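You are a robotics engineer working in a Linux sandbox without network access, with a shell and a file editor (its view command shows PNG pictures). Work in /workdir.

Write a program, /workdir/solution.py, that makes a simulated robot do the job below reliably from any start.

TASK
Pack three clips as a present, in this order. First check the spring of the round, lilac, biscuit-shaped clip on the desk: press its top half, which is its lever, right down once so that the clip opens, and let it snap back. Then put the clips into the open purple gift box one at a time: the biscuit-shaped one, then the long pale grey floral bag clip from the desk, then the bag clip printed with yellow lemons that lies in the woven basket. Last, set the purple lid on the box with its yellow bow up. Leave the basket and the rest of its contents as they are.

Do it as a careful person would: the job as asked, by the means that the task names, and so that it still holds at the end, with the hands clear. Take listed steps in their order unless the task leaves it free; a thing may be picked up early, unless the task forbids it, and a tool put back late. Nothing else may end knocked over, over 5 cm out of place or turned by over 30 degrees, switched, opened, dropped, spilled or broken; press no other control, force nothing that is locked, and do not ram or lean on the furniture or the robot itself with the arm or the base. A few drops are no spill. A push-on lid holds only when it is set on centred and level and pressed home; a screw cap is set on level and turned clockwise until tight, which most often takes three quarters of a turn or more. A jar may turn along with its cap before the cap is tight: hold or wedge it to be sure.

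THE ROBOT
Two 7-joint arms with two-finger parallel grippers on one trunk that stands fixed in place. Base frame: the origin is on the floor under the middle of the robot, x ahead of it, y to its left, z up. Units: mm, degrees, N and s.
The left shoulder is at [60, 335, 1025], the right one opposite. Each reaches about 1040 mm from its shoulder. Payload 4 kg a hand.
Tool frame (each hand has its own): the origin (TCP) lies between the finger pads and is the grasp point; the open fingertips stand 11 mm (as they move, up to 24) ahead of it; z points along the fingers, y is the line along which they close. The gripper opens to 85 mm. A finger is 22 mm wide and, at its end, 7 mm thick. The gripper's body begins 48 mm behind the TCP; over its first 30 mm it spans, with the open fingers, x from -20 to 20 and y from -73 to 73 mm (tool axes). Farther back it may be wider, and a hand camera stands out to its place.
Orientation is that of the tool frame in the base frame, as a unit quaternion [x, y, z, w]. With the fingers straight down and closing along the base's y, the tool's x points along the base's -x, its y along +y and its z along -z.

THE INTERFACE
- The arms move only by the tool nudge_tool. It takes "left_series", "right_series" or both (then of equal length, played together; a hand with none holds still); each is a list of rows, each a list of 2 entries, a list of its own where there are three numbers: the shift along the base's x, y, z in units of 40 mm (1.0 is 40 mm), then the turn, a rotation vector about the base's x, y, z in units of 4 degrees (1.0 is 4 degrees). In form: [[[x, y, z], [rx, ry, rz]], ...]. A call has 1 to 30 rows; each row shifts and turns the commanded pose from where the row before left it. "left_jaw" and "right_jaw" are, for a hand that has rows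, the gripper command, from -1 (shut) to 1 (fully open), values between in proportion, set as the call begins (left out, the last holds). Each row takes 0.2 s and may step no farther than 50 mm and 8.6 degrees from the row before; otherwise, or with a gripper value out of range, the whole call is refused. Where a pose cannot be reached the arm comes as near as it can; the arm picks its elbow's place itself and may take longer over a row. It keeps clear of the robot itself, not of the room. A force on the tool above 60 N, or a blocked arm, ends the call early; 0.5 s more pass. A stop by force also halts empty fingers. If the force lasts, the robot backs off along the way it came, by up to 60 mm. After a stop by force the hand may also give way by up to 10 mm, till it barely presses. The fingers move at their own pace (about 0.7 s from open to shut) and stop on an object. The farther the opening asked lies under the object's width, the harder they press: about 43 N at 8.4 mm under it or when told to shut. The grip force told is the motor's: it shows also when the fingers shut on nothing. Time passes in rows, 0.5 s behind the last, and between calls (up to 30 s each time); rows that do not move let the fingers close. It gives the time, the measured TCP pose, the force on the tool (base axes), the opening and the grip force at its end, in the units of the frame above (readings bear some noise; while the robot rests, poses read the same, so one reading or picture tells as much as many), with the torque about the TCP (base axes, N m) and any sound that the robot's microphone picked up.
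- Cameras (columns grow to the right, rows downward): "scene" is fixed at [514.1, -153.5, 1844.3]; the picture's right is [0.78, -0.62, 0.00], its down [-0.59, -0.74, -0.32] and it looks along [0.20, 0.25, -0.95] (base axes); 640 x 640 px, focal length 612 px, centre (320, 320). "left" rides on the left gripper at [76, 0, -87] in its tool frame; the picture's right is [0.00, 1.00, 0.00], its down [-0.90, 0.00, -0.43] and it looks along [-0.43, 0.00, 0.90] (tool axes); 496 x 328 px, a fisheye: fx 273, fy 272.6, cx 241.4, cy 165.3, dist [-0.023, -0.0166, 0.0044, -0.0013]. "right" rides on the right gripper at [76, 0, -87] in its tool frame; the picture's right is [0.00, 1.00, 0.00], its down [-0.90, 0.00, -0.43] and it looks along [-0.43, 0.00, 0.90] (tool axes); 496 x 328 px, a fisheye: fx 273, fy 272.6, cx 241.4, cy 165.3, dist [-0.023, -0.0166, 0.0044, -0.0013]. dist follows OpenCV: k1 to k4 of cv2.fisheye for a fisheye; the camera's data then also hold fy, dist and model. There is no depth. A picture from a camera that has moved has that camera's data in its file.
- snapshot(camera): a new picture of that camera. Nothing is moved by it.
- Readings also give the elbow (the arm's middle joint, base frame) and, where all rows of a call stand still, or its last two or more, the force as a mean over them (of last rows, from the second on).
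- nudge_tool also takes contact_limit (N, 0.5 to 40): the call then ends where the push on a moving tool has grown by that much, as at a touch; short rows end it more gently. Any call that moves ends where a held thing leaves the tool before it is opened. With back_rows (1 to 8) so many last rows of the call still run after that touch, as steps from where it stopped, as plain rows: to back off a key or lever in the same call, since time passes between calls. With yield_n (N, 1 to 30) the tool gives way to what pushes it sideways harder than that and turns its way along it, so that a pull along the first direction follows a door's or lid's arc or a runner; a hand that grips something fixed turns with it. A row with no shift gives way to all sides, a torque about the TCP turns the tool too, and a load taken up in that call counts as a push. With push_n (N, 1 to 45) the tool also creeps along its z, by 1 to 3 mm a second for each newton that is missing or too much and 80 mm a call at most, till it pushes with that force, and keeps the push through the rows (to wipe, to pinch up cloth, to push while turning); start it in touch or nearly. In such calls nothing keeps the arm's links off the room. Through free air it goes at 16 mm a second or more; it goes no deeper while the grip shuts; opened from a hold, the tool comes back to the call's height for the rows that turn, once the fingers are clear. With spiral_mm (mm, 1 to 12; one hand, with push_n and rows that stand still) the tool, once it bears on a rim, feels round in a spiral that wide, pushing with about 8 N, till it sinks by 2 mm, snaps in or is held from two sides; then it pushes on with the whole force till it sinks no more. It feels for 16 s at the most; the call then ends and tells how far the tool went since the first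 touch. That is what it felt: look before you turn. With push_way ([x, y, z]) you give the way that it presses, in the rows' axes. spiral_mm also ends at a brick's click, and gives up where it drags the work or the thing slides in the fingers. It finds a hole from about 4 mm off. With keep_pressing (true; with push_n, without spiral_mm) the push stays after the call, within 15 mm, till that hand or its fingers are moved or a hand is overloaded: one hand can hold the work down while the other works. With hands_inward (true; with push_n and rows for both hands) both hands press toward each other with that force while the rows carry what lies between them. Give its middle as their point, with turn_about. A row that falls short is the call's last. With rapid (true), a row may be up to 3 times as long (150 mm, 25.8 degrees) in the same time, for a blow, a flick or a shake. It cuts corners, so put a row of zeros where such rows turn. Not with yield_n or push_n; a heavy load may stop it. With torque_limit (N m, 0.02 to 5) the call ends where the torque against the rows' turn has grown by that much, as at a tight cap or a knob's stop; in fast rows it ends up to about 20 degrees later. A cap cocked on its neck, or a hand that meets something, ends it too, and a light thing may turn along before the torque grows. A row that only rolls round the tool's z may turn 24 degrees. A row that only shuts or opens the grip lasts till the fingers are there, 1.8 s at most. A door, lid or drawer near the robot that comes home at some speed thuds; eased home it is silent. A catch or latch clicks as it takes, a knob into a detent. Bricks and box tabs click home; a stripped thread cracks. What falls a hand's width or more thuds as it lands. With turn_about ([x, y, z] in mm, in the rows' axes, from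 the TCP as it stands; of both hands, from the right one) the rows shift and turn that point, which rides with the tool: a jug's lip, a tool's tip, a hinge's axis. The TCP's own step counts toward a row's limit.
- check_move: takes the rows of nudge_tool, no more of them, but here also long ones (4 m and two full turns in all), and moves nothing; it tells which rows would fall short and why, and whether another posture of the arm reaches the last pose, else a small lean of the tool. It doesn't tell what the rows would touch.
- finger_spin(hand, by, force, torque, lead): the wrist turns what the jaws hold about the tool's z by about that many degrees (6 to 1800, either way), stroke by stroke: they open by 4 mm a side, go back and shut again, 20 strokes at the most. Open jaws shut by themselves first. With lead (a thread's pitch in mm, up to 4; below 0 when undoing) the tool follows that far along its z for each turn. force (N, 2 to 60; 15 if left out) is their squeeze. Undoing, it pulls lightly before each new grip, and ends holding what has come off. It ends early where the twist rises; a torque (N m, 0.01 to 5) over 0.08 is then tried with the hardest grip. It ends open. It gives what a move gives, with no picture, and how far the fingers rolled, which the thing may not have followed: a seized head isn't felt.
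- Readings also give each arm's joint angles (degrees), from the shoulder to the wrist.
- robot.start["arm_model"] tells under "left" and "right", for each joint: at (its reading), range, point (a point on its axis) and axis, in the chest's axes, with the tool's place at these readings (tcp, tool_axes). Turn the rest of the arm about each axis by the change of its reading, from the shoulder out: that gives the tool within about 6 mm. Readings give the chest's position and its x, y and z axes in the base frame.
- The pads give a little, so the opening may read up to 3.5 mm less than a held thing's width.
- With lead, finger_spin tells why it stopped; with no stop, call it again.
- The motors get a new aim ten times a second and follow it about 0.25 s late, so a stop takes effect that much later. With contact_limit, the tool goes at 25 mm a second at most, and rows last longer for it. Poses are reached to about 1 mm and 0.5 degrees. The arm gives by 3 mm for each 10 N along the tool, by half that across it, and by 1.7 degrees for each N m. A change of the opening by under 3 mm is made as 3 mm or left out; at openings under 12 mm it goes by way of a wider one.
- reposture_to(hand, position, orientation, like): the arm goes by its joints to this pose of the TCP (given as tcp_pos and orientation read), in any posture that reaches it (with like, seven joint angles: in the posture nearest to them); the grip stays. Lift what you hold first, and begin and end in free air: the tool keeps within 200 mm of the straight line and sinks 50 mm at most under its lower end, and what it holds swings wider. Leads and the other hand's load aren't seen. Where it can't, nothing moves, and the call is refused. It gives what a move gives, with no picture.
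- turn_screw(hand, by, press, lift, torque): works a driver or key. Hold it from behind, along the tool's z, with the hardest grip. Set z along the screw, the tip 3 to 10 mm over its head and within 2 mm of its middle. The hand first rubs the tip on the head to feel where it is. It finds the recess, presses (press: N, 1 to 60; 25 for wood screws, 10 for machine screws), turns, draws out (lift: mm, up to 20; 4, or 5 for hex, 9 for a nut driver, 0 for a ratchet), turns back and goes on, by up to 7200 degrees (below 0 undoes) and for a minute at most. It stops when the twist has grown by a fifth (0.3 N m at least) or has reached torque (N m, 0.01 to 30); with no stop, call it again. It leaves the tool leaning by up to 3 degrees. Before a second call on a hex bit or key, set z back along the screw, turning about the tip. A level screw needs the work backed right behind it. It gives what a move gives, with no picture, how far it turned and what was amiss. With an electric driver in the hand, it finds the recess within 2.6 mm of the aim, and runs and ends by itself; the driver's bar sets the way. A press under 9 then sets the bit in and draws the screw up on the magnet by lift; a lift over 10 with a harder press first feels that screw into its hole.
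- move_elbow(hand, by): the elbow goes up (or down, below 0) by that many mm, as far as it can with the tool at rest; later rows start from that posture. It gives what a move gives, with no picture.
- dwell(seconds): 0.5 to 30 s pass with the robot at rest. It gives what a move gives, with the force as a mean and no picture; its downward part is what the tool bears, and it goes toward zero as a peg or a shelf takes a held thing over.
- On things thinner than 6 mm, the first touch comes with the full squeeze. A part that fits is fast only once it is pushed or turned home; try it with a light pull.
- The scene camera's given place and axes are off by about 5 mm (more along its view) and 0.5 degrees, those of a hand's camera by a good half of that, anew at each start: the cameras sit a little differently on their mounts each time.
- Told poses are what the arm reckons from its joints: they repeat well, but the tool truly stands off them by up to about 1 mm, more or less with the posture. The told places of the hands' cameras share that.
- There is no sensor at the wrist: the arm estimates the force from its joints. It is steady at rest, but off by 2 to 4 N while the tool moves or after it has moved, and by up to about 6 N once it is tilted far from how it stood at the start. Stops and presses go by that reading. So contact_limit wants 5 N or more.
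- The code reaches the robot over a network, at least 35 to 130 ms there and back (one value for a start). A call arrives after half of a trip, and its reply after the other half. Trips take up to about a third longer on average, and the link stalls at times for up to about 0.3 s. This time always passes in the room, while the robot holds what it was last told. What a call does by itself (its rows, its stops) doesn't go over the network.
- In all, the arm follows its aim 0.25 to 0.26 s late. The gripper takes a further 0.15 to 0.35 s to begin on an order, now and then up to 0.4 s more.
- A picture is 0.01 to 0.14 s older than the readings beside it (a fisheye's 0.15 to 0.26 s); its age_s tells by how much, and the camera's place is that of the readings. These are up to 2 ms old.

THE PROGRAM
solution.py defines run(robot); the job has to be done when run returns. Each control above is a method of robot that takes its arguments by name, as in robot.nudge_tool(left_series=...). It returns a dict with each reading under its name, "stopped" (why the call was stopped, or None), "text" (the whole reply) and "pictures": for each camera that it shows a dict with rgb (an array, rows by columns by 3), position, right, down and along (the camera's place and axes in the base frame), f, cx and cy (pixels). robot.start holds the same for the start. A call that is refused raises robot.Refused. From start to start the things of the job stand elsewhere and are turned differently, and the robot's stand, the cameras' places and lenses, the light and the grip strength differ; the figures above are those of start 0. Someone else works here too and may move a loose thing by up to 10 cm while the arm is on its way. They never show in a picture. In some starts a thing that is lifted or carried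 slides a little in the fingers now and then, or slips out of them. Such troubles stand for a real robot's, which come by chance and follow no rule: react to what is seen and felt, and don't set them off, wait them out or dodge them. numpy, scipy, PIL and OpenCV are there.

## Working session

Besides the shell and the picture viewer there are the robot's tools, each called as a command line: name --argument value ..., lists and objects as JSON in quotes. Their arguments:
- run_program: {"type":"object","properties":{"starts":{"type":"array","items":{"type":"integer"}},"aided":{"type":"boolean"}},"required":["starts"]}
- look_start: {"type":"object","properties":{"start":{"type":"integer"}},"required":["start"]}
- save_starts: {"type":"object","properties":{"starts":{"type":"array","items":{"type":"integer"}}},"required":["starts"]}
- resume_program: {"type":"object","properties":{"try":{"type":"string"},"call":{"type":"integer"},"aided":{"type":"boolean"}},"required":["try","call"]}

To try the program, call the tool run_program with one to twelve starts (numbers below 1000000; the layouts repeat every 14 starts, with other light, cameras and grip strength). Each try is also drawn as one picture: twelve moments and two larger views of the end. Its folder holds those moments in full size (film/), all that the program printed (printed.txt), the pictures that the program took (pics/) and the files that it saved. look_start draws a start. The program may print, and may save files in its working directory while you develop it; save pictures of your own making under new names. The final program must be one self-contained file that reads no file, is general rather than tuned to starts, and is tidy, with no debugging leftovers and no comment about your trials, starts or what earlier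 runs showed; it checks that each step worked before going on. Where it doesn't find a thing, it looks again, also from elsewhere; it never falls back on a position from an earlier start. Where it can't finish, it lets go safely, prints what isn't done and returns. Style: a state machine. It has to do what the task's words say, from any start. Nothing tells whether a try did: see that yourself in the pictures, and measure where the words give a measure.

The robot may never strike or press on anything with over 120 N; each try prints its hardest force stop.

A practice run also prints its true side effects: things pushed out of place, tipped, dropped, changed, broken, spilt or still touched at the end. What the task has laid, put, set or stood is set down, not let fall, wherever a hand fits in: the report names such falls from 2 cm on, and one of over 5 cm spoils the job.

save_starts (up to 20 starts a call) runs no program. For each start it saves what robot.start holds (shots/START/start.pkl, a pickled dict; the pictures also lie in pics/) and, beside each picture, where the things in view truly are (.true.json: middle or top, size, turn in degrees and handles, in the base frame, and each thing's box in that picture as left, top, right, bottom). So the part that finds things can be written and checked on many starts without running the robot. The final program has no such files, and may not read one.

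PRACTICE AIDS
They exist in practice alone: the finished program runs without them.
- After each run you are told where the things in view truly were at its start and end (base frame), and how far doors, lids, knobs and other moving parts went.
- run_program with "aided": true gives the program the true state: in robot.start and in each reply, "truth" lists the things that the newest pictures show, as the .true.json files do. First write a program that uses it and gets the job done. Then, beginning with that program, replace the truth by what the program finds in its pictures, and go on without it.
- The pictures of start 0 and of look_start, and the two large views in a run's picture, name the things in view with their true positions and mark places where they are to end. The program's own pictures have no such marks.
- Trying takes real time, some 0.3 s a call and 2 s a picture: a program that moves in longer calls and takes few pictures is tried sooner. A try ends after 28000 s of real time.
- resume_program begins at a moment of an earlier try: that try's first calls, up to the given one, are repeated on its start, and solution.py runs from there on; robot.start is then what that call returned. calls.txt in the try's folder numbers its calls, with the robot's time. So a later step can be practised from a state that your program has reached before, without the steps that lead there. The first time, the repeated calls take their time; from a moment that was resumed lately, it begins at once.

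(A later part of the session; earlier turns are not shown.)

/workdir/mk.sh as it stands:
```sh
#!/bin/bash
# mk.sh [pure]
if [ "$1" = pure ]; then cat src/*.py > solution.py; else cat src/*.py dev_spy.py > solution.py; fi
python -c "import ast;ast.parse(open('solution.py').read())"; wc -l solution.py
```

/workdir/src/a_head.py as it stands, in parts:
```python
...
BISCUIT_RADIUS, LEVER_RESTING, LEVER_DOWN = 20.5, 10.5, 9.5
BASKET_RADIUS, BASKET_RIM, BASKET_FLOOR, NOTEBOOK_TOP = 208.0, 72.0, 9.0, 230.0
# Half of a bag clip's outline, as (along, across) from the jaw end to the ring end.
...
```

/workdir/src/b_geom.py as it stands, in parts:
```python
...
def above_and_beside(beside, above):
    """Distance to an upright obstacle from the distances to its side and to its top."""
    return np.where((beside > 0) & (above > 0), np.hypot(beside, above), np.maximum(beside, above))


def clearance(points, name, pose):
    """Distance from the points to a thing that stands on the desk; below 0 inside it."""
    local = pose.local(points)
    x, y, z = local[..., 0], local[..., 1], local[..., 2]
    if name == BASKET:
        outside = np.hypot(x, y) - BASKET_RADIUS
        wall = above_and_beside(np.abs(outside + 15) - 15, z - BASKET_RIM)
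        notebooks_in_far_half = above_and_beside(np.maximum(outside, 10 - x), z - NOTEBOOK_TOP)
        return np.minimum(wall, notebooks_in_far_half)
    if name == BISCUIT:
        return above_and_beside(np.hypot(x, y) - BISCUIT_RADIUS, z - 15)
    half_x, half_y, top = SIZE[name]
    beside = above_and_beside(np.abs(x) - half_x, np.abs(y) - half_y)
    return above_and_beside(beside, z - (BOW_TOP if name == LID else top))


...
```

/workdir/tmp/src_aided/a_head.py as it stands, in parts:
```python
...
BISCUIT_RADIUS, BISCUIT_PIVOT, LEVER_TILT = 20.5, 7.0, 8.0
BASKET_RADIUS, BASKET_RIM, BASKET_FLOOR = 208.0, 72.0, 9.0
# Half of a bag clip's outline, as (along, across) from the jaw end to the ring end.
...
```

View /workdir/tmp/nb.png

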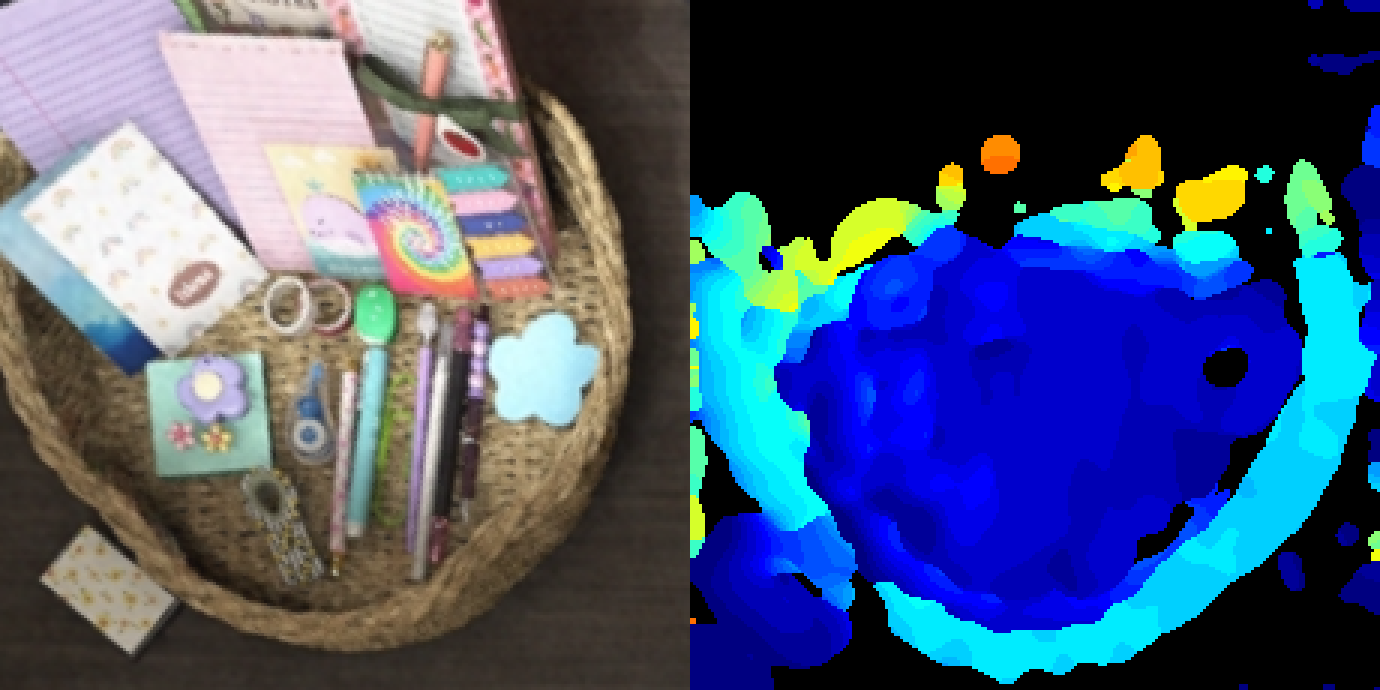

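```bash
cd /workdir; python - <<'E'
p='src/b_geom.py'; s=open(p).read()
s=s.replace("""        notebooks_in_far_half = above_and_beside(np.maximum(outside, 10 - x), z - NOTEBOOK_TOP)
        return np.minimum(wall, notebooks_in_far_half)
""","""        # Notebooks lean against the wall in the basket's far half.
        notebooks = np.maximum(np.maximum(outside - 30, 10 - x), (z - BASKET_RIM - 1.5 * x) / 1.8)
        return np.minimum(wall, notebooks)
""")
open(p,'w').write(s)
p='src/a_head.py'; s=open(p).read()
s=s.replace("BASKET_RADIUS, BASKET_RIM, BASKET_FLOOR, NOTEBOOK_TOP = 208.0, 72.0, 9.0, 230.0","BASKET_RADIUS, BASKET_RIM, BASKET_FLOOR = 208.0, 72.0, 9.0")
open(p,'w').write(s)
E
./mk.sh; grep -v "^    [0-9s]" runs/009_start101/log.txt | cut -c1-170; tail -22 runs/009_start101/log.txt | cut -c1-150
```

```text
1588 solution.py
SURVEY ['lever']
{'basket': '(894.8 187.3 760.0 y1.2 t0.0)', 'lid': '(483.3 -329.7 760.0 y150.1 t0.0)', 'gift box': '(572.2 -91.8 760.0 y5.1 t0.0)', 'biscuit clip': '(484.3 98.3 760.0 y-0
CALIBRATE ['lever']
      find gift box (574.9 -84.0 759.9 y5.5 t0.0) d8.2 0.78/1.00
      find gift box (577.2 -85.5 760.0 y5.5 t0.0) d2.7 0.77/0.97
      find gift box (572.6 -83.5 759.9 y5.5 t0.0) d2.3 0.78/0.90
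      find gift box (570.2 -87.5 759.9 y5.3 t0.0) d5.9 0.82/1.00
      fit calibrate gift box (573.9 -87.3 760.0 y5.4 t0.0) d3.4 0.79/1.00
      find gift box (572.7 -85.5 760.9 y5.2 t0.0) d2.1 0.80/0.99
      find gift box (572.5 -87.7 761.2 y5.2 t0.0) d1.5 0.82/0.87
      find gift box (575.9 -88.6 761.2 y5.2 t0.0) d2.5 0.75/1.00
      fit calibrate gift box (574.6 -86.5 760.0 y5.2 t0.0) d1.0 0.83/0.99
FIND ['lever']
      find biscuit clip (487.2 104.5 759.9 y-0.5 t0.0) d6.9 0.92/1.00
      find biscuit clip (486.2 104.7 760.0 y-0.5 t0.0) d1.1 0.62/1.00
      lever 1 tail 133 tilt 6.9 0.92/1.00
      find biscuit clip (485.4 103.8 759.9 y132.6 t0.0) d1.9 0.93/1.00
      lever 2 tail 123 tilt 7.4 0.93/1.00
PRESS ['lever']
      find biscuit clip (487.1 104.3 760.1 y122.7 t0.0) d0.3 0.90/1.00
      find biscuit clip (487.2 104.7 760.1 y122.7 t0.0) d0.5 0.72/0.62
Done: press the biscuit clip's lever
FIND ['biscuit clip']
      find biscuit clip (487.6 104.7 759.9 y122.7 t0.0) d0.4 0.93/1.00
PICK ['biscuit clip']
      grasp right [491.9  98.1 787. ] rel 0 lean [  0. -25.   0.] gap 54 cost 0.5
      find biscuit clip (486.3 103.2 759.9 y122.7 t0.0) d2.0 0.93/1.00
      find biscuit clip (487.1 102.7 759.9 y122.7 t0.0) d1.0 0.94/1.00
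STOW ['biscuit clip']
      find gift box (573.4 -86.5 760.0 y5.4 t0.0) d1.2 0.70/0.66
      fit box_has_stayed gift box (573.4 -86.5 760.0 y5.4 t0.0) d0.0 0.70/0.66
      find gift box (574.6 -86.5 760.0 y5.4 t0.0) d0.0 0.91/0.45
      fit box_has_stayed gift box (574.6 -86.5 760.0 y5.4 t0.1) d0.0 0.91/0.45
CHECK ['biscuit clip']
      find gift box (573.6 -87.4 760.1 y5.5 t0.0) d1.4 0.83/0.94
      find biscuit clip (553.7 -70.0 756.7 y140.2 t0.0) d2.4 0.67/1.00
Done: put the biscuit clip in the box
FIND ['grey floral clip']
      find grey floral clip (740.2 -176.0 760.1 y-34.2 t0.0) d5.9 0.88/1.00
PICK ['grey floral clip']
      grasp right [ 751.8 -183.9  787.2] rel 0 lean [ -0. -15.   0.] gap 44.0 cost 0.7
      find grey floral clip (741.6 -177.1 760.1 y-34.3 t0.0) d1.8 0.86/1.00
      find grey floral clip (740.8 -177.1 760.3 y-34.8 t0.0) d0.8 0.66/1.00
STOW ['grey floral clip']
Setback in STOW: the right hand was stopped: stopped in row 5 (right hand): the held thing left the tool; the commanded pose is now the measured one
RECOVER ['grey floral clip']
CHECK ['grey floral clip']
      find gift box (573.8 -87.2 760.0 y5.6 t0.0) d0.3 0.78/1.00
FIND ['grey floral clip']
      find grey floral clip (763.0 -160.8 760.0 y107.9 t0.0) d91.1 0.33/0.74
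      find grey floral clip (794.5 -178.9 760.1 y8.5 t0.0) d4.7 0.80/1.00
PICK ['grey floral clip']
      grasp right [ 790.7 -177.6  787.6] rel -11 lean [  0. -30.   0.] gap 44.65 cost 4.0
      find grey floral clip (795.7 -178.0 760.1 y9.2 t0.0) d1.5 0.87/1.00
      find grey floral clip (795.1 -178.7 760.4 y9.0 t0.0) d0.9 0.73/1.00
STOW ['grey floral clip']
      find gift box (573.6 -87.8 760.0 y5.6 t0.0) d0.6 0.79/0.44
      fit box_has_stayed gift box (573.6 -87.8 760.0 y5.6 t0.0) d0.0 0.79/0.44
      find gift box (572.4 -87.6 760.0 y5.5 t0.0) d1.4 0.89/0.48
      fit box_has_stayed gift box (572.4 -87.7 760.0 y5.5 t0.1) d0.0 0.90/0.48
CHECK ['grey floral clip']
      find gift box (573.9 -87.9 760.0 y5.4 t0.0) d0.6 0.77/0.96
      find grey floral clip (596.4 -106.4 766.2 y-42.3 t1.2) d4.4 0.49/1.00
Done: put the grey floral clip in the box
FIND ['lemon clip']
      find lemon clip (780.6 234.0 769.1 y21.1 t0.0) d1.0 0.67/1.00
      fit find basket (900.7 189.2 760.0 y1.2 t0.0) d6.2 0.19/0.48
PICK ['lemon clip']
      grasp left [796.7 240.6 795. ] rel -11 lean [ 0. -5.  0.] gap 45.65 cost 6.2
      find lemon clip (779.4 232.9 769.1 y20.5 t0.0) d1.7 0.68/1.00
      find lemon clip (779.0 232.4 769.3 y20.6 t0.1) d0.6 0.67/1.00
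STOW ['lemon clip']
      find gift box (574.9 -86.2 760.1 y4.9 t0.0) d1.9 0.77/0.59
      fit box_has_stayed gift box (574.8 -86.2 760.2 y4.9 t0.0) d0.0 0.78/0.59
      find gift box (575.7 -86.8 760.1 y5.0 t0.0) d2.2 0.79/0.52
      fit box_has_stayed gift box (575.7 -86.8 760.1 y5.1 t0.0) d0.0 0.79/0.52
CHECK ['lemon clip']
      find gift box (575.1 -86.6 760.2 y5.2 t0.0) d1.7 0.81/0.94
      find lemon clip (579.5 -92.5 769.5 y60.0 t8.1) d1.1 0.50/1.00
Done: put the lemon clip in the box
FIND ['lid']
      find lid (486.5 -324.2 760.5 y150.4 t0.0) d6.4 0.75/1.00
      find gift box (574.6 -87.4 760.1 y5.4 t0.0) d0.8 0.78/1.00
PICK ['lid']
      grasp right [ 486.5 -324.2  816.9] rel -175 lean [0. 0. 0.] gap 44 cost 0.0
      find lid (486.9 -324.3 760.1 y150.5 t0.0) d0.4 0.62/0.92
      find lid (486.1 -323.9 760.0 y150.2 t0.0) d0.9 0.64/0.81
CAP ['lid']
Setback in CAP: the right hand was stopped: stopped in row 5 (right hand): the held thing left the tool; the commanded pose is now the measured one
RECOVER ['lid']
CHECK ['lid']
FIND ['lid']
      find lid (567.2 -299.9 760.1 y167.5 t0.0) d34.8 0.62/1.00
      find lid (566.7 -298.7 760.4 y167.6 t0.0) d1.3 0.70/1.00
      find gift box (573.5 -87.8 759.9 y5.4 t0.0) d1.2 0.76/1.00
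PICK ['lid']
      grasp right [ 566.7 -298.7  816.9] rel -175 lean [0. 0. 0.] gap 44 cost 0.0
      find lid (567.2 -299.1 760.2 y167.6 t0.0) d0.6 0.58/0.91
      find lid (566.4 -298.8 760.2 y167.4 t0.0) d0.8 0.65/0.81
CAP ['lid']
      find gift box (574.9 -88.5 760.2 y5.1 t0.0) d1.5 0.72/0.90
      find gift box (574.5 -87.5 760.0 y5.1 t0.0) d1.0 0.64/1.00
      fit box_has_stayed gift box (574.6 -87.8 760.2 y5.1 t0.1) d0.7 0.67/1.00
      fit cap lid (574.2 -87.4 864.6 y-174.8 t0.8) d0.4 0.62/0.65
CHECK ['lid']
FIND ['lid']
      find lid (558.7 -88.2 801.3 y-174.3 t25.3) d15.3 0.24/1.00
      find lid (574.5 -86.9 832.9 y-174.9 t0.5) d0.5 0.62/1.00
      find lid (574.4 -86.7 833.5 y-174.8 t0.6) d0.4 0.71/1.00
      find lid (574.4 -86.7 833.6 y-174.8 t0.6) d0.4 0.71/1.00
Done: set the lid on the box
RETREAT []
    254.4 r n2 [573.8, -88.4, 920.5] h10 l0 F[0.7, 0.0, 0.4] g17.9/18.4 q[70, 23, 72, -30]  
    255.3 r n2 [573.7, -87.2, 921.6] h10 l0 F[0.7, -0.1, 0.5] g17.9/18.2 q[70, 23, 72, -30]  
    snap 50 right
      fit cap lid (574.2 -87.4 864.6 y-174.8 t0.8) d0.4 0.62/0.65
    256.3 r n2 [572.7, -88.6, 921.5] h10 l1 F[0.8, 0.1, 0.1] g17.9/18.6 q[70, 22, 71, -30]  
    257.2 r n2 [572.7, -88.5, 921.1] h11 l0 F[1.2, 0.1, 0.6] g17.9/18.4 q[70, 22, 71, -30]  
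    258.2 r n2 [572.9, -88.1, 921.4] h11 l1 F[1.6, 0.2, 0.5] g17.9/18.6 q[70, 22, 71, -29]  
    259.2 r n2 [573.2, -88.5, 921.6] h11 l0 F[1.7, 0.2, 0.5] g17.9/18.7 q[70, 22, 71, -30]  
    261.7 r n2 [573.6, -87.8, 886.8] h11 l1 F[1.5, 0.1, 1.4] g17.9/19.2 q[73, 23, 66, -30] CL ["stopped in row 2 (right hand): the force on the tool c
    263.8 r n6 [573.6, -87.6, 885.9] h11 l1 F[1.9, 0.2, 0.7] g27.3/0.0 q[73, 23, 66, -30]  
    264.8 r n2 [573.6, -87.1, 917.3] h11 l1 F[1.7, 0.0, -0.2] g27.3/0.0 q[71, 22, 70, -29]  
CHECK ['lid']
FIND ['lid']
    266.8 r n4 [524.6, -101.3, 993.9] h15 l15 F[2.1, 1.0, 0.0] g85.3/0.0 q[91, 23, 55, -31]  
    snap 51 right
      find lid (558.7 -88.2 801.3 y-174.3 t25.3) d15.3 0.24/1.00
      find lid (574.5 -86.9 832.9 y-174.9 t0.5) d0.5 0.62/1.00
      find lid (574.4 -86.7 833.5 y-174.8 t0.6) d0.4 0.71/1.00
      find lid (574.4 -86.7 833.6 y-174.8 t0.6) d0.4 0.71/1.00
Done: set the lid on the box
RETREAT []
    269.8 r n9 [399.4, -419.0, 1030.5] h-0 l0 F[1.7, -0.4, -0.1] g85.3/0.0 q[101, 4, 71, 10]  
```

run_program --starts '[104,105,106,107,108,109,110,111,112,113,114,115]'

```text
start 104: the program ran to its end; ended at 645 s after 388 calls; force stops 0; side effects: none; picture: runs/010_start104/film.png
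truly, at the start (base frame, mm): biscuit clip lever middle [665.0, 96.0, 770.0], turned to -0.0 degrees (shut 0.0, open 16.0); biscuit shaped clip middle [664.0, 96.0, 764.0], turned -51.0 degrees; gift box middle [707.0, -166.0, 808.0], turned -107.0 degrees; lemon print bag clip middle [880.0, 283.0, 775.0], turned -69.0 degrees; box lid middle [699.0, -495.0, 786.0], turned 134.0 degrees
truly, at the end (base frame, mm): biscuit clip lever middle [665.0, 96.0, 770.0], turned to -0.0 degrees (shut 0.0, open 16.0); biscuit shaped clip middle [664.0, 96.0, 764.0], turned -51.0 degrees; gift box middle [707.0, -166.0, 808.0], turned -107.0 degrees; grey floral bag clip middle [848.0, -185.0, 765.0], turned -26.0 degrees; lemon print bag clip middle [880.0, 283.0, 775.0], turned -69.0 degrees; box lid middle [699.0, -495.0, 786.0], turned 134.0 degrees
truly, parts that move: biscuit clip lever turns from 0 (shut) to 16 (open) degrees: -0 at the start, -0 to -0 on the way, -0 at the end; grey floral bag clip lever turns from 0 (shut) to 20 (open) degrees: -0 at the start, -0 to -0 on the way, -0 at the end; label maker power key slides from 0 (shut) to 2 (open) mm: -0 at the start, -0 to -0 on the way, -0 at the end; label maker print key slides from 0 (shut) to 2 (open) mm: -0 at the start, -0 to -0 on the way, -0 at the end; label maker space key slides from 0 (shut) to 2 (open) mm: -0 at the start, -0 to -0 on the way, -0 at the end; label maker delete key slides from 0 (shut) to 2 (open) mm: -0 at the start, -0 to -0 on the way, -0 at the end; top right drawer cabinet drawer slides from 0 (shut) to 315 (open) mm: 0 at the start, 0 to 0 on the way, 0 at the end; label maker letter Z key slides from 0 (shut) to 2 (open) mm: -0 at the start, -0 to -0 on the way, -0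 at the end
Setback in CALIBRATE: the gift box has been moved
Setback in CALIBRATE: the gift box is nowhere to be seen
Setback in CALIBRATE: the gift box is nowhere to be seen
Setback in CALIBRATE: the gift box is nowhere to be seen
Setback in CALIBRATE: the gift box is nowhere to be seen
Setback in CALIBRATE: the gift box is nowhere to be seen
Setback in CALIBRATE: the gift box is nowhere to be seen
Setback in CALIBRATE: the gift box is nowhere to be seen
Setback in CALIBRATE: the gift box is nowhere to be seen
Setback in CALIBRATE: the gift box is nowhere to be seen
Setback in CALIBRATE: the gift box is nowhere to be seen
Setback in CALIBRATE: the gift box is nowhere to be seen
Setback in CALIBRATE: the gift box is nowhere to be seen
Setback in CALIBRATE: the gift box is nowhere to be seen
Setback in CALIBRATE: the gift box is nowhere to be seen
Not done: press the biscuit clip's lever
Not done: put the biscuit clip in the box
Not done: put the grey floral clip in the box
Not done: put the lemon clip in the box
Not done: set the lid on the box steps done: 0

start 105: the program ran to its end; ended at 234 s after 120 calls; force stops 0; side effects: none; picture: runs/010_start105/film.png
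truly, at the start (base frame, mm): biscuit clip lever middle [487.0, 140.0, 770.0], turned to -0.0 degrees (shut 0.0, open 16.0); biscuit shaped clip middle [487.0, 139.0, 764.0], turned 13.0 degrees; gift box middle [534.0, -63.0, 808.0], turned 80.0 degrees; grey floral bag clip middle [684.0, -137.0, 765.0], turned -103.0 degrees; lemon print bag clip middle [780.0, 333.0, 775.0], turned -69.0 degrees; box lid middle [500.0, -260.0, 786.0], turned 117.0 degrees; grey floral bag clip lever middle [681.0, -137.0, 772.0], turned to -0.0 degrees (shut 0.0, open 20.0)
truly, at the end (base frame, mm): biscuit clip lever middle [547.0, -84.0, 774.0], turned to -0.0 degrees (shut 0.0, open 16.0); gift box middle [534.0, -63.0, 808.0], turned 80.0 degrees; box lid middle [534.0, -63.0, 857.0], turned -10.0 degrees; floral pocket mirror middle [741.0, 455.0, 765.0], turned -130.0 degrees; lemon print bag clip lever middle [534.0, -82.0, 788.0], turned to -0.0 degrees (shut 0.0, open 20.0)
truly, parts that move: biscuit clip lever turns from 0 (shut) to 16 (open) degrees: -0 at the start, -0 to 16 on the way, -0 at the end; grey floral bag clip lever turns from 0 (shut) to 20 (open) degrees: -0 at the start, -0 to -0 on the way, -0 at the end; top right drawer cabinet drawer slides from 0 (shut) to 315 (open) mm: 0 at the start, 0 to 0 on the way, 0 at the end; label maker power key slides from 0 (shut) to 2 (open) mm: -0 at the start, -0 to -0 on the way, -0 at the end; label maker print key slides from 0 (shut) to 2 (open) mm: -0 at the start, -0 to -0 on the way, -0 at the end; label maker space key slides from 0 (shut) to 2 (open) mm: -0 at the start, -0 to -0 on the way, -0 at the end; label maker delete key slides from 0 (shut) to 2 (open) mm: -0 at the start, -0 to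 -0 on the way, -0 at the end; lemon print bag clip lever turns from 0 (shut) to 20 (open) degrees: -0 at the start, -0 to -0 on the way, -0 at the end
Setback in STOW: the right hand was stopped: stopped in row 23 (right hand): the held thing left the tool; the commanded pose is now the measured one steps done: 5

start 106: the program ran to its end; ended at 85 s after 55 calls; force stops 0; side effects: none; picture: runs/010_start106/film.png
truly, at the start (base frame, mm): biscuit clip lever middle [557.0, 115.0, 770.0], turned to -0.0 degrees (shut 0.0, open 16.0); gift box middle [541.0, -23.0, 808.0], turned 166.0 degrees; grey floral bag clip middle [804.0, -186.0, 765.0], turned -142.0 degrees; box lid middle [731.0, -527.0, 786.0], turned 102.0 degrees
truly, at the end (base frame, mm): biscuit clip lever middle [557.0, 115.0, 770.0], turned to -0.0 degrees (shut 0.0, open 16.0); biscuit shaped clip middle [557.0, 116.0, 764.0], turned 171.0 degrees; gift box middle [541.0, -23.0, 808.0], turned 166.0 degrees; grey floral bag clip middle [804.0, -186.0, 765.0], turned -142.0 degrees; lemon print bag clip middle [830.0, 283.0, 775.0], turned -69.0 degrees; box lid middle [731.0, -527.0, 786.0], turned 102.0 degrees; floral pocket mirror middle [791.0, 405.0, 765.0], turned -130.0 degrees
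truly, parts that move: biscuit clip lever turns from 0 (shut) to 16 (open) degrees: -0 at the start, -0 to -0 on the way, -0 at the end; correction tape supply reel turns from 0 (shut) to 360 (open) degrees: -0 at the start, -0 to -0 on the way, -0 at the end; lemon print bag clip lever turns from 0 (shut) to 20 (open) degrees: -0 at the start, -0 to -0 on the way, -0 at the end; correction tape takeup reel turns from 0 (shut) to 360 (open) degrees: -0 at the start, -0 to -0 on the way, -0 at the end; grey floral bag clip lever turns from 0 (shut) to 20 (open) degrees: -0 at the start, -0 to -0 on the way, -0 at the end; embosser lever turns from -22 (shut) to 2 (open) degrees: -22 at the start, -22 to -22 on the way, -22 at the end; label maker print key slides from 0 (shut) to 2 (open) mm: -0 at the start, -0 to -0 on the way, -0 at the end; label maker delete key slides from 0 (shut) to 2 (open) mm: -0 at the start, -0 to -0 on the way, -0 at the end
Setback in CALIBRATE: the gift box is nowhere to be seen
Setback in CALIBRATE: the right hand was stopped: stopped in row 21 (right hand): the arm was blocked (hand on the other arm); the commanded pose is n
Setback in CALIBRATE: the right hand was stopped: stopped in row 3 (right hand): the arm was blocked (hand on the other arm); the commanded pose is no
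Setback in CALIBRATE: the right hand was stopped: stopped in row 3 (right hand): the arm was blocked (hand on the other arm); the commanded pose is no
Setback in CALIBRATE: the right hand was stopped: stopped in row 3 (right hand): the arm was blocked (hand on the other arm); the commanded pose is no
Setback in CALIBRATE: the right hand was stopped: stopped in row 3 (right hand): the arm was blocked (hand on the other arm); the commanded pose is no
Setback in CALIBRATE: the right hand was stopped: stopped in row 3 (right hand): the arm was blocked (hand on the other arm); the commanded pose is no
Setback in CALIBRATE: the right hand was stopped: stopped in row 3 (right hand): the arm was blocked (hand on the other arm); the commanded pose is no
Setback in CALIBRATE: the right hand was stopped: stopped in row 4 (right hand): the arm was blocked (hand on the other arm); the commanded pose is no
Setback in CALIBRATE: the right hand was stopped: stopped in row 3 (right hand): the arm was blocked (hand on the other arm); the commanded pose is no
Setback in CALIBRATE: the right hand was stopped: stopped in row 3 (right hand): the arm was blocked (hand on the other arm); the commanded pose is no
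Setback in CALIBRATE: the right hand was stopped: stopped in row 3 (right hand): the arm was blocked (hand on the other arm); the commanded pose is no
Setback in CALIBRATE: the right hand was stopped: stopped in row 3 (right hand): the arm was blocked (hand on the other arm); the commanded pose is no
Setback in CALIBRATE: the right hand was stopped: stopped in row 3 (right hand): the arm was blocked (hand on the other arm); the commanded pose is no
Setback in CALIBRATE: the right hand was stopped: stopped in row 3 (right hand): the arm was blocked (hand on the other arm); the commanded pose is no
Setback in RETREAT: the right hand fell short
Not done: press the biscuit clip's lever
Not done: put the biscuit clip in the box
Not done: put the grey floral clip in the box
Not done: put the lemon clip in the box
Not done: set the lid on the box steps done: 0

start 107: the program ran to its end; ended at 500 s after 323 calls; force stops 0; side effects: none; picture: runs/010_start107/film.png
truly, at the start (base frame, mm): biscuit clip lever middle [569.0, 25.0, 770.0], turned to -0.0 degrees (shut 0.0, open 16.0); biscuit shaped clip middle [569.0, 26.0, 764.0], turned 139.0 degrees; gift box middle [546.0, -128.0, 808.0], turned -16.0 degrees; grey floral bag clip middle [830.0, -219.0, 765.0], turned 71.0 degrees; lemon print bag clip middle [830.0, 233.0, 775.0], turned -69.0 degrees; box lid middle [731.0, -503.0, 786.0], turned -142.0 degrees
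truly, at the end (base frame, mm): biscuit clip lever middle [569.0, 25.0, 770.0], turned to -0.0 degrees (shut 0.0, open 16.0); gift box middle [546.0, -128.0, 808.0], turned -16.0 degrees; grey floral bag clip middle [830.0, -219.0, 765.0], turned 71.0 degrees; lemon print bag clip middle [830.0, 233.0, 775.0], turned -69.0 degrees; box lid middle [731.0, -503.0, 786.0], turned -142.0 degrees
truly, parts that move: biscuit clip lever turns from 0 (shut) to 16 (open) degrees: -0 at the start, -0 to -0 on the way, -0 at the end; grey floral bag clip lever turns from 0 (shut) to 20 (open) degrees: -0 at the start, -0 to -0 on the way, -0 at the end; blue pocket notebook cover turns from 0 (shut) to 175 (open) degrees: -0 at the start, -0 to -0 on the way, -0 at the end; lemon print bag clip lever turns from 0 (shut) to 20 (open) degrees: -0 at the start, -0 to -0 on the way, -0 at the end; rainbow pocket notebook cover turns from 0 (shut) to 175 (open) degrees: -0 at the start, -0 to -0 on the way, -0 at the end; embosser lever turns from -22 (shut) to 2 (open) degrees: -22 at the start, -22 to -22 on the way, -22 at the end; label maker print key slides from 0 (shut) to 2 (open) mm: -0 at the start, -0 to -0 on the way, -0 at the end; label maker delete key slides from 0 (shut) to 2 (open) mm: -0 at the start, -0 to -0 on the way, -0 at the end
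Setback in CALIBRATE: the gift box is nowhere to be seen
Setback in CALIBRATE: the gift box is nowhere to be seen
Setback in CALIBRATE: the gift box is nowhere to be seen
Setback in CALIBRATE: the gift box is nowhere to be seen
Setback in CALIBRATE: the gift box is nowhere to be seen
Setback in CALIBRATE: the gift box has been moved
Setback in CALIBRATE: the gift box has been moved
Setback in CALIBRATE: the gift box has been moved
Setback in CALIBRATE: the gift box is nowhere to be seen
Setback in CALIBRATE: the gift box is nowhere to be seen
Setback in CALIBRATE: the gift box has been moved
Setback in CALIBRATE: the gift box is nowhere to be seen
Setback in CALIBRATE: the gift box has been moved
Setback in CALIBRATE: the gift box has been moved
Setback in CALIBRATE: the gift box is nowhere to be seen
Not done: press the biscuit clip's lever
Not done: put the biscuit clip in the box
Not done: put the grey floral clip in the box
Not done: put the lemon clip in the box
Not done: set the lid on the box steps done: 0

start 108: the program ran to its end; ended at 279 s after 159 calls; force stops 0; side effects: none; picture: runs/010_start108/film.png
truly, at the start (base frame, mm): biscuit clip lever middle [715.0, 64.0, 770.0], turned to -0.0 degrees (shut 0.0, open 16.0); biscuit shaped clip middle [714.0, 64.0, 764.0], turned -77.0 degrees; gift box middle [661.0, -145.0, 808.0], turned 97.0 degrees; grey floral bag clip middle [803.0, -176.0, 765.0], turned -60.0 degrees; lemon print bag clip middle [880.0, 283.0, 775.0], turned -69.0 degrees; box lid middle [635.0, -462.0, 786.0], turned 49.0 degrees
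truly, at the end (base frame, mm): biscuit clip lever middle [683.0, -162.0, 774.0], turned to -0.0 degrees (shut 0.0, open 16.0); gift box middle [661.0, -144.0, 808.0], turned 97.0 degrees; box lid middle [661.0, -144.0, 857.0], turned 6.0 degrees
truly, parts that move: biscuit clip lever turns from 0 (shut) to 16 (open) degrees: -0 at the start, -0 to 16 on the way, -0 at the end; grey floral bag clip lever turns from 0 (shut) to 20 (open) degrees: -0 at the start, -0 to -0 on the way, -0 at the end; label maker power key slides from 0 (shut) to 2 (open) mm: -0 at the start, -0 to -0 on the way, -0 at the end; label maker print key slides from 0 (shut) to 2 (open) mm: -0 at the start, -0 to -0 on the way, -0 at the end; top right drawer cabinet drawer slides from 0 (shut) to 315 (open) mm: 0 at the start, 0 to 0 on the way, 0 at the end; label maker space key slides from 0 (shut) to 2 (open) mm: -0 at the start, -0 to -0 on the way, -0 at the end; label maker delete key slides from 0 (shut) to 2 (open) mm: -0 at the start, -0 to -0 on the way, -0 at the end; label maker letter X key slides from 0 (shut) to 2 (open) mm: -0 at the start, -0 to -0 on the way, -0 at the end
Setback in STOW: the biscuit clip has slipped out
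Setback in PICK: the fingers did not close on the lemon clip
Setback in PICK: the left hand was stopped: stopped in row 2 (left hand): the held thing left the tool; the commanded pose is now the measured one steps done: 5

start 109: the program ran to its end; ended at 254 s after 150 calls; force stops 0; side effects: none; picture: runs/010_start109/film.png
truly, at the start (base frame, mm): biscuit clip lever middle [685.0, 73.0, 770.0], turned to -0.0 degrees (shut 0.0, open 16.0); biscuit shaped clip middle [686.0, 73.0, 764.0], turned 104.0 degrees; gift box middle [578.0, -40.0, 808.0], turned 89.0 degrees; grey floral bag clip middle [762.0, -146.0, 765.0], turned -160.0 degrees; lemon print bag clip middle [830.0, 283.0, 775.0], turned -69.0 degrees; box lid middle [759.0, -377.0, 786.0], turned 11.0 degrees
truly, at the end (base frame, mm): biscuit clip lever middle [654.0, -98.0, 774.0], turned to -0.0 degrees (shut 0.0, open 16.0); gift box middle [639.0, -84.0, 808.0], turned 89.0 degrees; grey floral bag clip middle [636.0, -65.0, 769.0], turned -42.0 degrees; lemon print bag clip middle [662.0, -88.0, 782.0], turned 124.0 degrees; box lid middle [639.0, -84.0, 857.0], turned -1.0 degrees
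truly, parts that move: biscuit clip lever turns from 0 (shut) to 16 (open) degrees: -0 at the start, -0 to 16 on the way, -0 at the end; grey floral bag clip lever turns from 0 (shut) to 20 (open) degrees: -0 at the start, -0 to -0 on the way, -0 at the end; lemon print bag clip lever turns from 0 (shut) to 20 (open) degrees: -0 at the start, -0 to -0 on the way, -0 at the end; label maker power key slides from 0 (shut) to 2 (open) mm: -0 at the start, -0 to -0 on the way, -0 at the end; label maker print key slides from 0 (shut) to 2 (open) mm: -0 at the start, -0 to -0 on the way, -0 at the end; label maker space key slides from 0 (shut) to 2 (open) mm: -0 at the start, -0 to -0 on the way, -0 at the end; label maker delete key slides from 0 (shut) to 2 (open) mm: -0 at the start, -0 to -0 on the way, -0 at the end; label maker letter Z key slides from 0 (shut) to 2 (open) mm: -0 at the start, -0 to -0 on the way, -0 at the end
Setback in CALIBRATE: the gift box has been moved
Setback in CAP: the right hand was stopped: stopped in row 4 (right hand): the held thing left the tool; the commanded pose is now the measured one steps done: 5

start 110: the program ran to its end; ended at 725 s after 426 calls; force stops 0; side effects: none; picture: runs/010_start110/film.png
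truly, at the start (base frame, mm): biscuit clip lever middle [733.0, -19.0, 770.0], turned to -0.0 degrees (shut 0.0, open 16.0); gift box middle [600.0, -64.0, 808.0], turned -123.0 degrees; grey floral bag clip middle [785.0, -194.0, 765.0], turned 64.0 degrees; lemon print bag clip middle [880.0, 283.0, 775.0], turned -69.0 degrees; box lid middle [766.0, -425.0, 786.0], turned 160.0 degrees
truly, at the end (base frame, mm): biscuit clip lever middle [733.0, -19.0, 770.0], turned to -0.0 degrees (shut 0.0, open 16.0); biscuit shaped clip middle [734.0, -19.0, 764.0], turned 128.0 degrees; gift box middle [600.0, -64.0, 808.0], turned -123.0 degrees; grey floral bag clip middle [785.0, -194.0, 765.0], turned 64.0 degrees; lemon print bag clip middle [880.0, 283.0, 775.0], turned -69.0 degrees; box lid middle [766.0, -425.0, 786.0], turned 160.0 degrees
truly, parts that move: biscuit clip lever turns from 0 (shut) to 16 (open) degrees: -0 at the start, -0 to -0 on the way, -0 at the end; grey floral bag clip lever turns from 0 (shut) to 20 (open) degrees: -0 at the start, -0 to -0 on the way, -0 at the end; embosser lever turns from -22 (shut) to 2 (open) degrees: -22 at the start, -22 to -22 on the way, -22 at the end; label maker print key slides from 0 (shut) to 2 (open) mm: -0 at the start, -0 to -0 on the way, -0 at the end; label maker delete key slides from 0 (shut) to 2 (open) mm: -0 at the start, -0 to -0 on the way, -0 at the end; label maker power key slides from 0 (shut) to 2 (open) mm: -0 at the start, -0 to -0 on the way, -0 at the end; label maker space key slides from 0 (shut) to 2 (open) mm: -0 at the start, -0 to -0 on the way, -0 at the end; label maker letter M key slides from 0 (shut) to 2 (open) mm: -0 at the start, -0 to -0 on the way, -0 at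 the end
Setback in CALIBRATE: the gift box is nowhere to be seen
Setback in CALIBRATE: the gift box is nowhere to be seen
Setback in CALIBRATE: the gift box is nowhere to be seen
Setback in CALIBRATE: the gift box is nowhere to be seen
Setback in CALIBRATE: the gift box is nowhere to be seen
Setback in CALIBRATE: the gift box is nowhere to be seen
Setback in CALIBRATE: the gift box is nowhere to be seen
Setback in CALIBRATE: the gift box is nowhere to be seen
Setback in CALIBRATE: the gift box is nowhere to be seen
Setback in CALIBRATE: the gift box is nowhere to be seen
Setback in CALIBRATE: the gift box is nowhere to be seen
Setback in CALIBRATE: the gift box is nowhere to be seen
Setback in CALIBRATE: the gift box is nowhere to be seen
Setback in CALIBRATE: the gift box is nowhere to be seen
Setback in CALIBRATE: the gift box is nowhere to be seen
Not done: press the biscuit clip's lever
Not done: put the biscuit clip in the box
Not done: put the grey floral clip in the box
Not done: put the lemon clip in the box
Not done: set the lid on the box steps done: 0

start 111: the program ran to its end; ended at 263 s after 151 calls; force stops 0; side effects: none; picture: runs/010_start111/film.png
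truly, at the start (base frame, mm): biscuit clip lever middle [480.0, 102.0, 770.0], turned to -0.0 degrees (shut 0.0, open 16.0); biscuit shaped clip middle [480.0, 103.0, 764.0], turned 166.0 degrees; gift box middle [504.0, -31.0, 808.0], turned -65.0 degrees; grey floral bag clip middle [735.0, -216.0, 765.0], turned 38.0 degrees; lemon print bag clip middle [780.0, 233.0, 775.0], turned -69.0 degrees; box lid middle [500.0, -275.0, 786.0], turned 39.0 degrees
truly, at the end (base frame, mm): biscuit clip lever middle [511.0, -8.0, 774.0], turned to -0.0 degrees (shut 0.0, open 16.0); gift box middle [504.0, -32.0, 808.0], turned -65.0 degrees; box lid middle [504.0, -32.0, 857.0], turned 24.0 degrees; floral pocket mirror middle [741.0, 355.0, 765.0], turned -130.0 degrees
truly, parts that move: biscuit clip lever turns from 0 (shut) to 16 (open) degrees: -0 at the start, -0 to 16 on the way, -0 at the end; grey floral bag clip lever turns from 0 (shut) to 20 (open) degrees: -0 at the start, -0 to -0 on the way, -0 at the end; lemon print bag clip lever turns from 0 (shut) to 20 (open) degrees: -0 at the start, -0 to -0 on the way, -0 at the end; correction tape supply reel turns from 0 (shut) to 360 (open) degrees: -0 at the start, -0 to -0 on the way, 0 at the end; label maker power key slides from 0 (shut) to 2 (open) mm: -0 at the start, -0 to -0 on the way, -0 at the end; label maker print key slides from 0 (shut) to 2 (open) mm: -0 at the start, -0 to -0 on the way, -0 at the end; label maker space key slides from 0 (shut) to 2 (open) mm: -0 at the start, -0 to -0 on the way, -0 at the end; label maker delete key slides from 0 (shut) to 2 (open) mm: -0 at the start, -0 to -0 on the way, -0 at the end
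Setback in PICK: the biscuit clip is no longer where it was steps done: 5

start 112: the program ran to its end; ended at 308 s after 168 calls; force stops 0; side effects: none; picture: runs/010_start112/film.png
truly, at the start (base frame, mm): biscuit clip lever middle [608.0, 132.0, 770.0], turned to -0.0 degrees (shut 0.0, open 16.0); biscuit shaped clip middle [609.0, 132.0, 764.0], turned 114.0 degrees; gift box middle [681.0, -85.0, 808.0], turned 3.0 degrees; grey floral bag clip middle [889.0, -149.0, 765.0], turned 102.0 degrees; lemon print bag clip middle [880.0, 333.0, 775.0], turned -69.0 degrees; box lid middle [667.0, -306.0, 786.0], turned -77.0 degrees
truly, at the end (base frame, mm): biscuit clip lever middle [700.0, -102.0, 774.0], turned to -0.0 degrees (shut 0.0, open 16.0); gift box middle [681.0, -85.0, 808.0], turned 3.0 degrees; lemon print bag clip middle [688.0, -96.0, 787.0], turned 154.0 degrees; box lid middle [682.0, -86.0, 857.0], turned -177.0 degrees
truly, parts that move: biscuit clip lever turns from 0 (shut) to 16 (open) degrees: -0 at the start, -0 to 16 on the way, -0 at the end; grey floral bag clip lever turns from 0 (shut) to 20 (open) degrees: -0 at the start, -0 to -0 on the way, -0 at the end; label maker power key slides from 0 (shut) to 2 (open) mm: -0 at the start, -0 to -0 on the way, -0 at the end; crystal pen top turns from 0 (shut) to 180 (open) degrees: -0 at the start, -0 to -0 on the way, -0 at the end; lemon print bag clip lever turns from 0 (shut) to 20 (open) degrees: -0 at the start, -0 to -0 on the way, -0 at the end; embosser lever turns from -22 (shut) to 2 (open) degrees: -22 at the start, -22 to -22 on the way, -22 at the end; label maker print key slides from 0 (shut) to 2 (open) mm: -0 at the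 start, -0 to -0 on the way, -0 at the end; label maker delete key slides from 0 (shut) to 2 (open) mm: -0 at the start, -0 to -0 on the way, -0 at the end
Setback in PRESS: the biscuit clip is no longer where it was steps done: 5

start 113: the program ran to its end; ended at 236 s after 130 calls; force stops 0; side effects: none; picture: runs/010_start113/film.png
truly, at the start (base frame, mm): biscuit clip lever middle [618.0, 125.0, 770.0], turned to -0.0 degrees (shut 0.0, open 16.0); gift box middle [495.0, 35.0, 808.0], turned -7.0 degrees; grey floral bag clip middle [776.0, -86.0, 765.0], turned -163.0 degrees; lemon print bag clip middle [780.0, 333.0, 775.0], turned -69.0 degrees; box lid middle [571.0, -292.0, 786.0], turned -166.0 degrees
truly, at the end (base frame, mm): biscuit clip lever middle [514.0, 48.0, 774.0], turned to -0.0 degrees (shut 0.0, open 16.0); gift box middle [495.0, 35.0, 808.0], turned -7.0 degrees; grey floral bag clip middle [474.0, 18.0, 778.0], turned 128.0 degrees; lemon print bag clip middle [470.0, 58.0, 784.0], turned -132.0 degrees; box lid middle [494.0, 34.0, 857.0], turned 172.0 degrees; floral pocket mirror middle [741.0, 455.0, 765.0], turned -130.0 degrees; lemon print bag clip lever middle [466.0, 62.0, 789.0], turned to -0.0 degrees (shut 0.0, open 20.0)
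truly, parts that move: biscuit clip lever turns from 0 (shut) to 16 (open) degrees: -0 at the start, -0 to 16 on the way, -0 at the end; grey floral bag clip lever turns from 0 (shut) to 20 (open) degrees: -0 at the start, -0 to -0 on the way, -0 at the end; lemon print bag clip lever turns from 0 (shut) to 20 (open) degrees: -0 at the start, -0 to -0 on the way, -0 at the end; label maker power key slides from 0 (shut) to 2 (open) mm: -0 at the start, -0 to -0 on the way, -0 at the end; label maker print key slides from 0 (shut) to 2 (open) mm: -0 at the start, -0 to -0 on the way, -0 at the end; label maker space key slides from 0 (shut) to 2 (open) mm: -0 at the start, -0 to -0 on the way, -0 at the end; label maker delete key slides from 0 (shut) to 2 (open) mm: -0 at the start, -0 to -0 on the way, -0 at the end; label maker letter N key slides from 0 (shut) to 2 (open) mm: -0 at the start, -0 to -0 on the way, -0 at the end
 steps done: 5

start 114: the program ran to its end; ended at 256 s after 143 calls; force stops 0; side effects: none; picture: runs/010_start114/film.png
truly, at the start (base frame, mm): biscuit clip lever middle [714.0, 95.0, 770.0], turned to -0.0 degrees (shut 0.0, open 16.0); biscuit shaped clip middle [715.0, 95.0, 764.0], turned 87.0 degrees; gift box middle [668.0, -56.0, 808.0], turned 39.0 degrees; grey floral bag clip middle [810.0, -78.0, 765.0], turned -167.0 degrees; lemon print bag clip middle [880.0, 333.0, 775.0], turned -69.0 degrees; box lid middle [787.0, -449.0, 786.0], turned -14.0 degrees
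truly, at the end (base frame, mm): biscuit clip lever middle [694.0, -59.0, 774.0], turned to -0.0 degrees (shut 0.0, open 16.0); gift box middle [668.0, -56.0, 808.0], turned 39.0 degrees; lemon print bag clip middle [683.0, -50.0, 784.0], turned 175.0 degrees; box lid middle [669.0, -56.0, 857.0], turned 38.0 degrees
truly, parts that move: biscuit clip lever turns from 0 (shut) to 16 (open) degrees: -0 at the start, -0 to 16 on the way, -0 at the end; grey floral bag clip lever turns from 0 (shut) to 20 (open) degrees: -0 at the start, -0 to -0 on the way, -0 at the end; label maker power key slides from 0 (shut) to 2 (open) mm: -0 at the start, -0 to -0 on the way, -0 at the end; top right drawer cabinet drawer slides from 0 (shut) to 315 (open) mm: 0 at the start, 0 to 0 on the way, 0 at the end; label maker print key slides from 0 (shut) to 2 (open) mm: -0 at the start, -0 to -0 on the way, -0 at the end; label maker space key slides from 0 (shut) to 2 (open) mm: -0 at the start, -0 to -0 on the way, -0 at the end; label maker delete key slides from 0 (shut) to 2 (open) mm: -0 at the start, -0 to -0 on the way, -0 at the end; label maker letter B key slides from 0 (shut) to 2 (open) mm: -0 at the start, -0 to -0 on the way, -0 at the end
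Setback in PICK: the right hand was stopped: stopped in row 2 (right hand): the held thing left the tool; the commanded pose is now the measured one steps done: 5

start 115: the program ran to its end; ended at 243 s after 131 calls; force stops 0; side effects: none; picture: runs/010_start115/film.png
truly, at the start (base frame, mm): biscuit clip lever middle [487.0, 104.0, 770.0], turned to -0.0 degrees (shut 0.0, open 16.0); biscuit shaped clip middle [487.0, 103.0, 764.0], turned 28.0 degrees; gift box middle [574.0, -87.0, 808.0], turned 5.0 degrees; grey floral bag clip middle [742.0, -177.0, 765.0], turned -124.0 degrees; lemon print bag clip middle [780.0, 233.0, 775.0], turned -69.0 degrees; box lid middle [487.0, -324.0, 786.0], turned -30.0 degrees
truly, at the end (base frame, mm): biscuit clip lever middle [555.0, -68.0, 774.0], turned to -0.0 degrees (shut 0.0, open 16.0); gift box middle [574.0, -86.0, 808.0], turned 5.0 degrees; lemon print bag clip middle [557.0, -82.0, 781.0], turned 145.0 degrees; box lid middle [575.0, -85.0, 857.0], turned 5.0 degrees; floral pocket mirror middle [741.0, 355.0, 765.0], turned -130.0 degrees; lemon print bag clip lever middle [559.0, -80.0, 787.0], turned to -0.0 degrees (shut 0.0, open 20.0)
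truly, parts that move: biscuit clip lever turns from 0 (shut) to 16 (open) degrees: -0 at the start, -0 to 16 on the way, -0 at the end; grey floral bag clip lever turns from 0 (shut) to 20 (open) degrees: -0 at the start, -0 to -0 on the way, -0 at the end; lemon print bag clip lever turns from 0 (shut) to 20 (open) degrees: -0 at the start, -0 to -0 on the way, -0 at the end; label maker power key slides from 0 (shut) to 2 (open) mm: -0 at the start, -0 to -0 on the way, -0 at the end; correction tape supply reel turns from 0 (shut) to 360 (open) degrees: -0 at the start, -0 to -0 on the way, -0 at the end; label maker lid turns from 0 (shut) to 105 (open) degrees: -0 at the start, -0 to -0 on the way, -0 at the end; label maker print key slides from 0 (shut) to 2 (open) mm: -0 at the start, -0 to -0 on the way, -0 at the end; label maker space key slides from 0 (shut) to 2 (open) mm: -0 at the start, -0 to -0 on the way, -0 at the end
 steps done: 5
```

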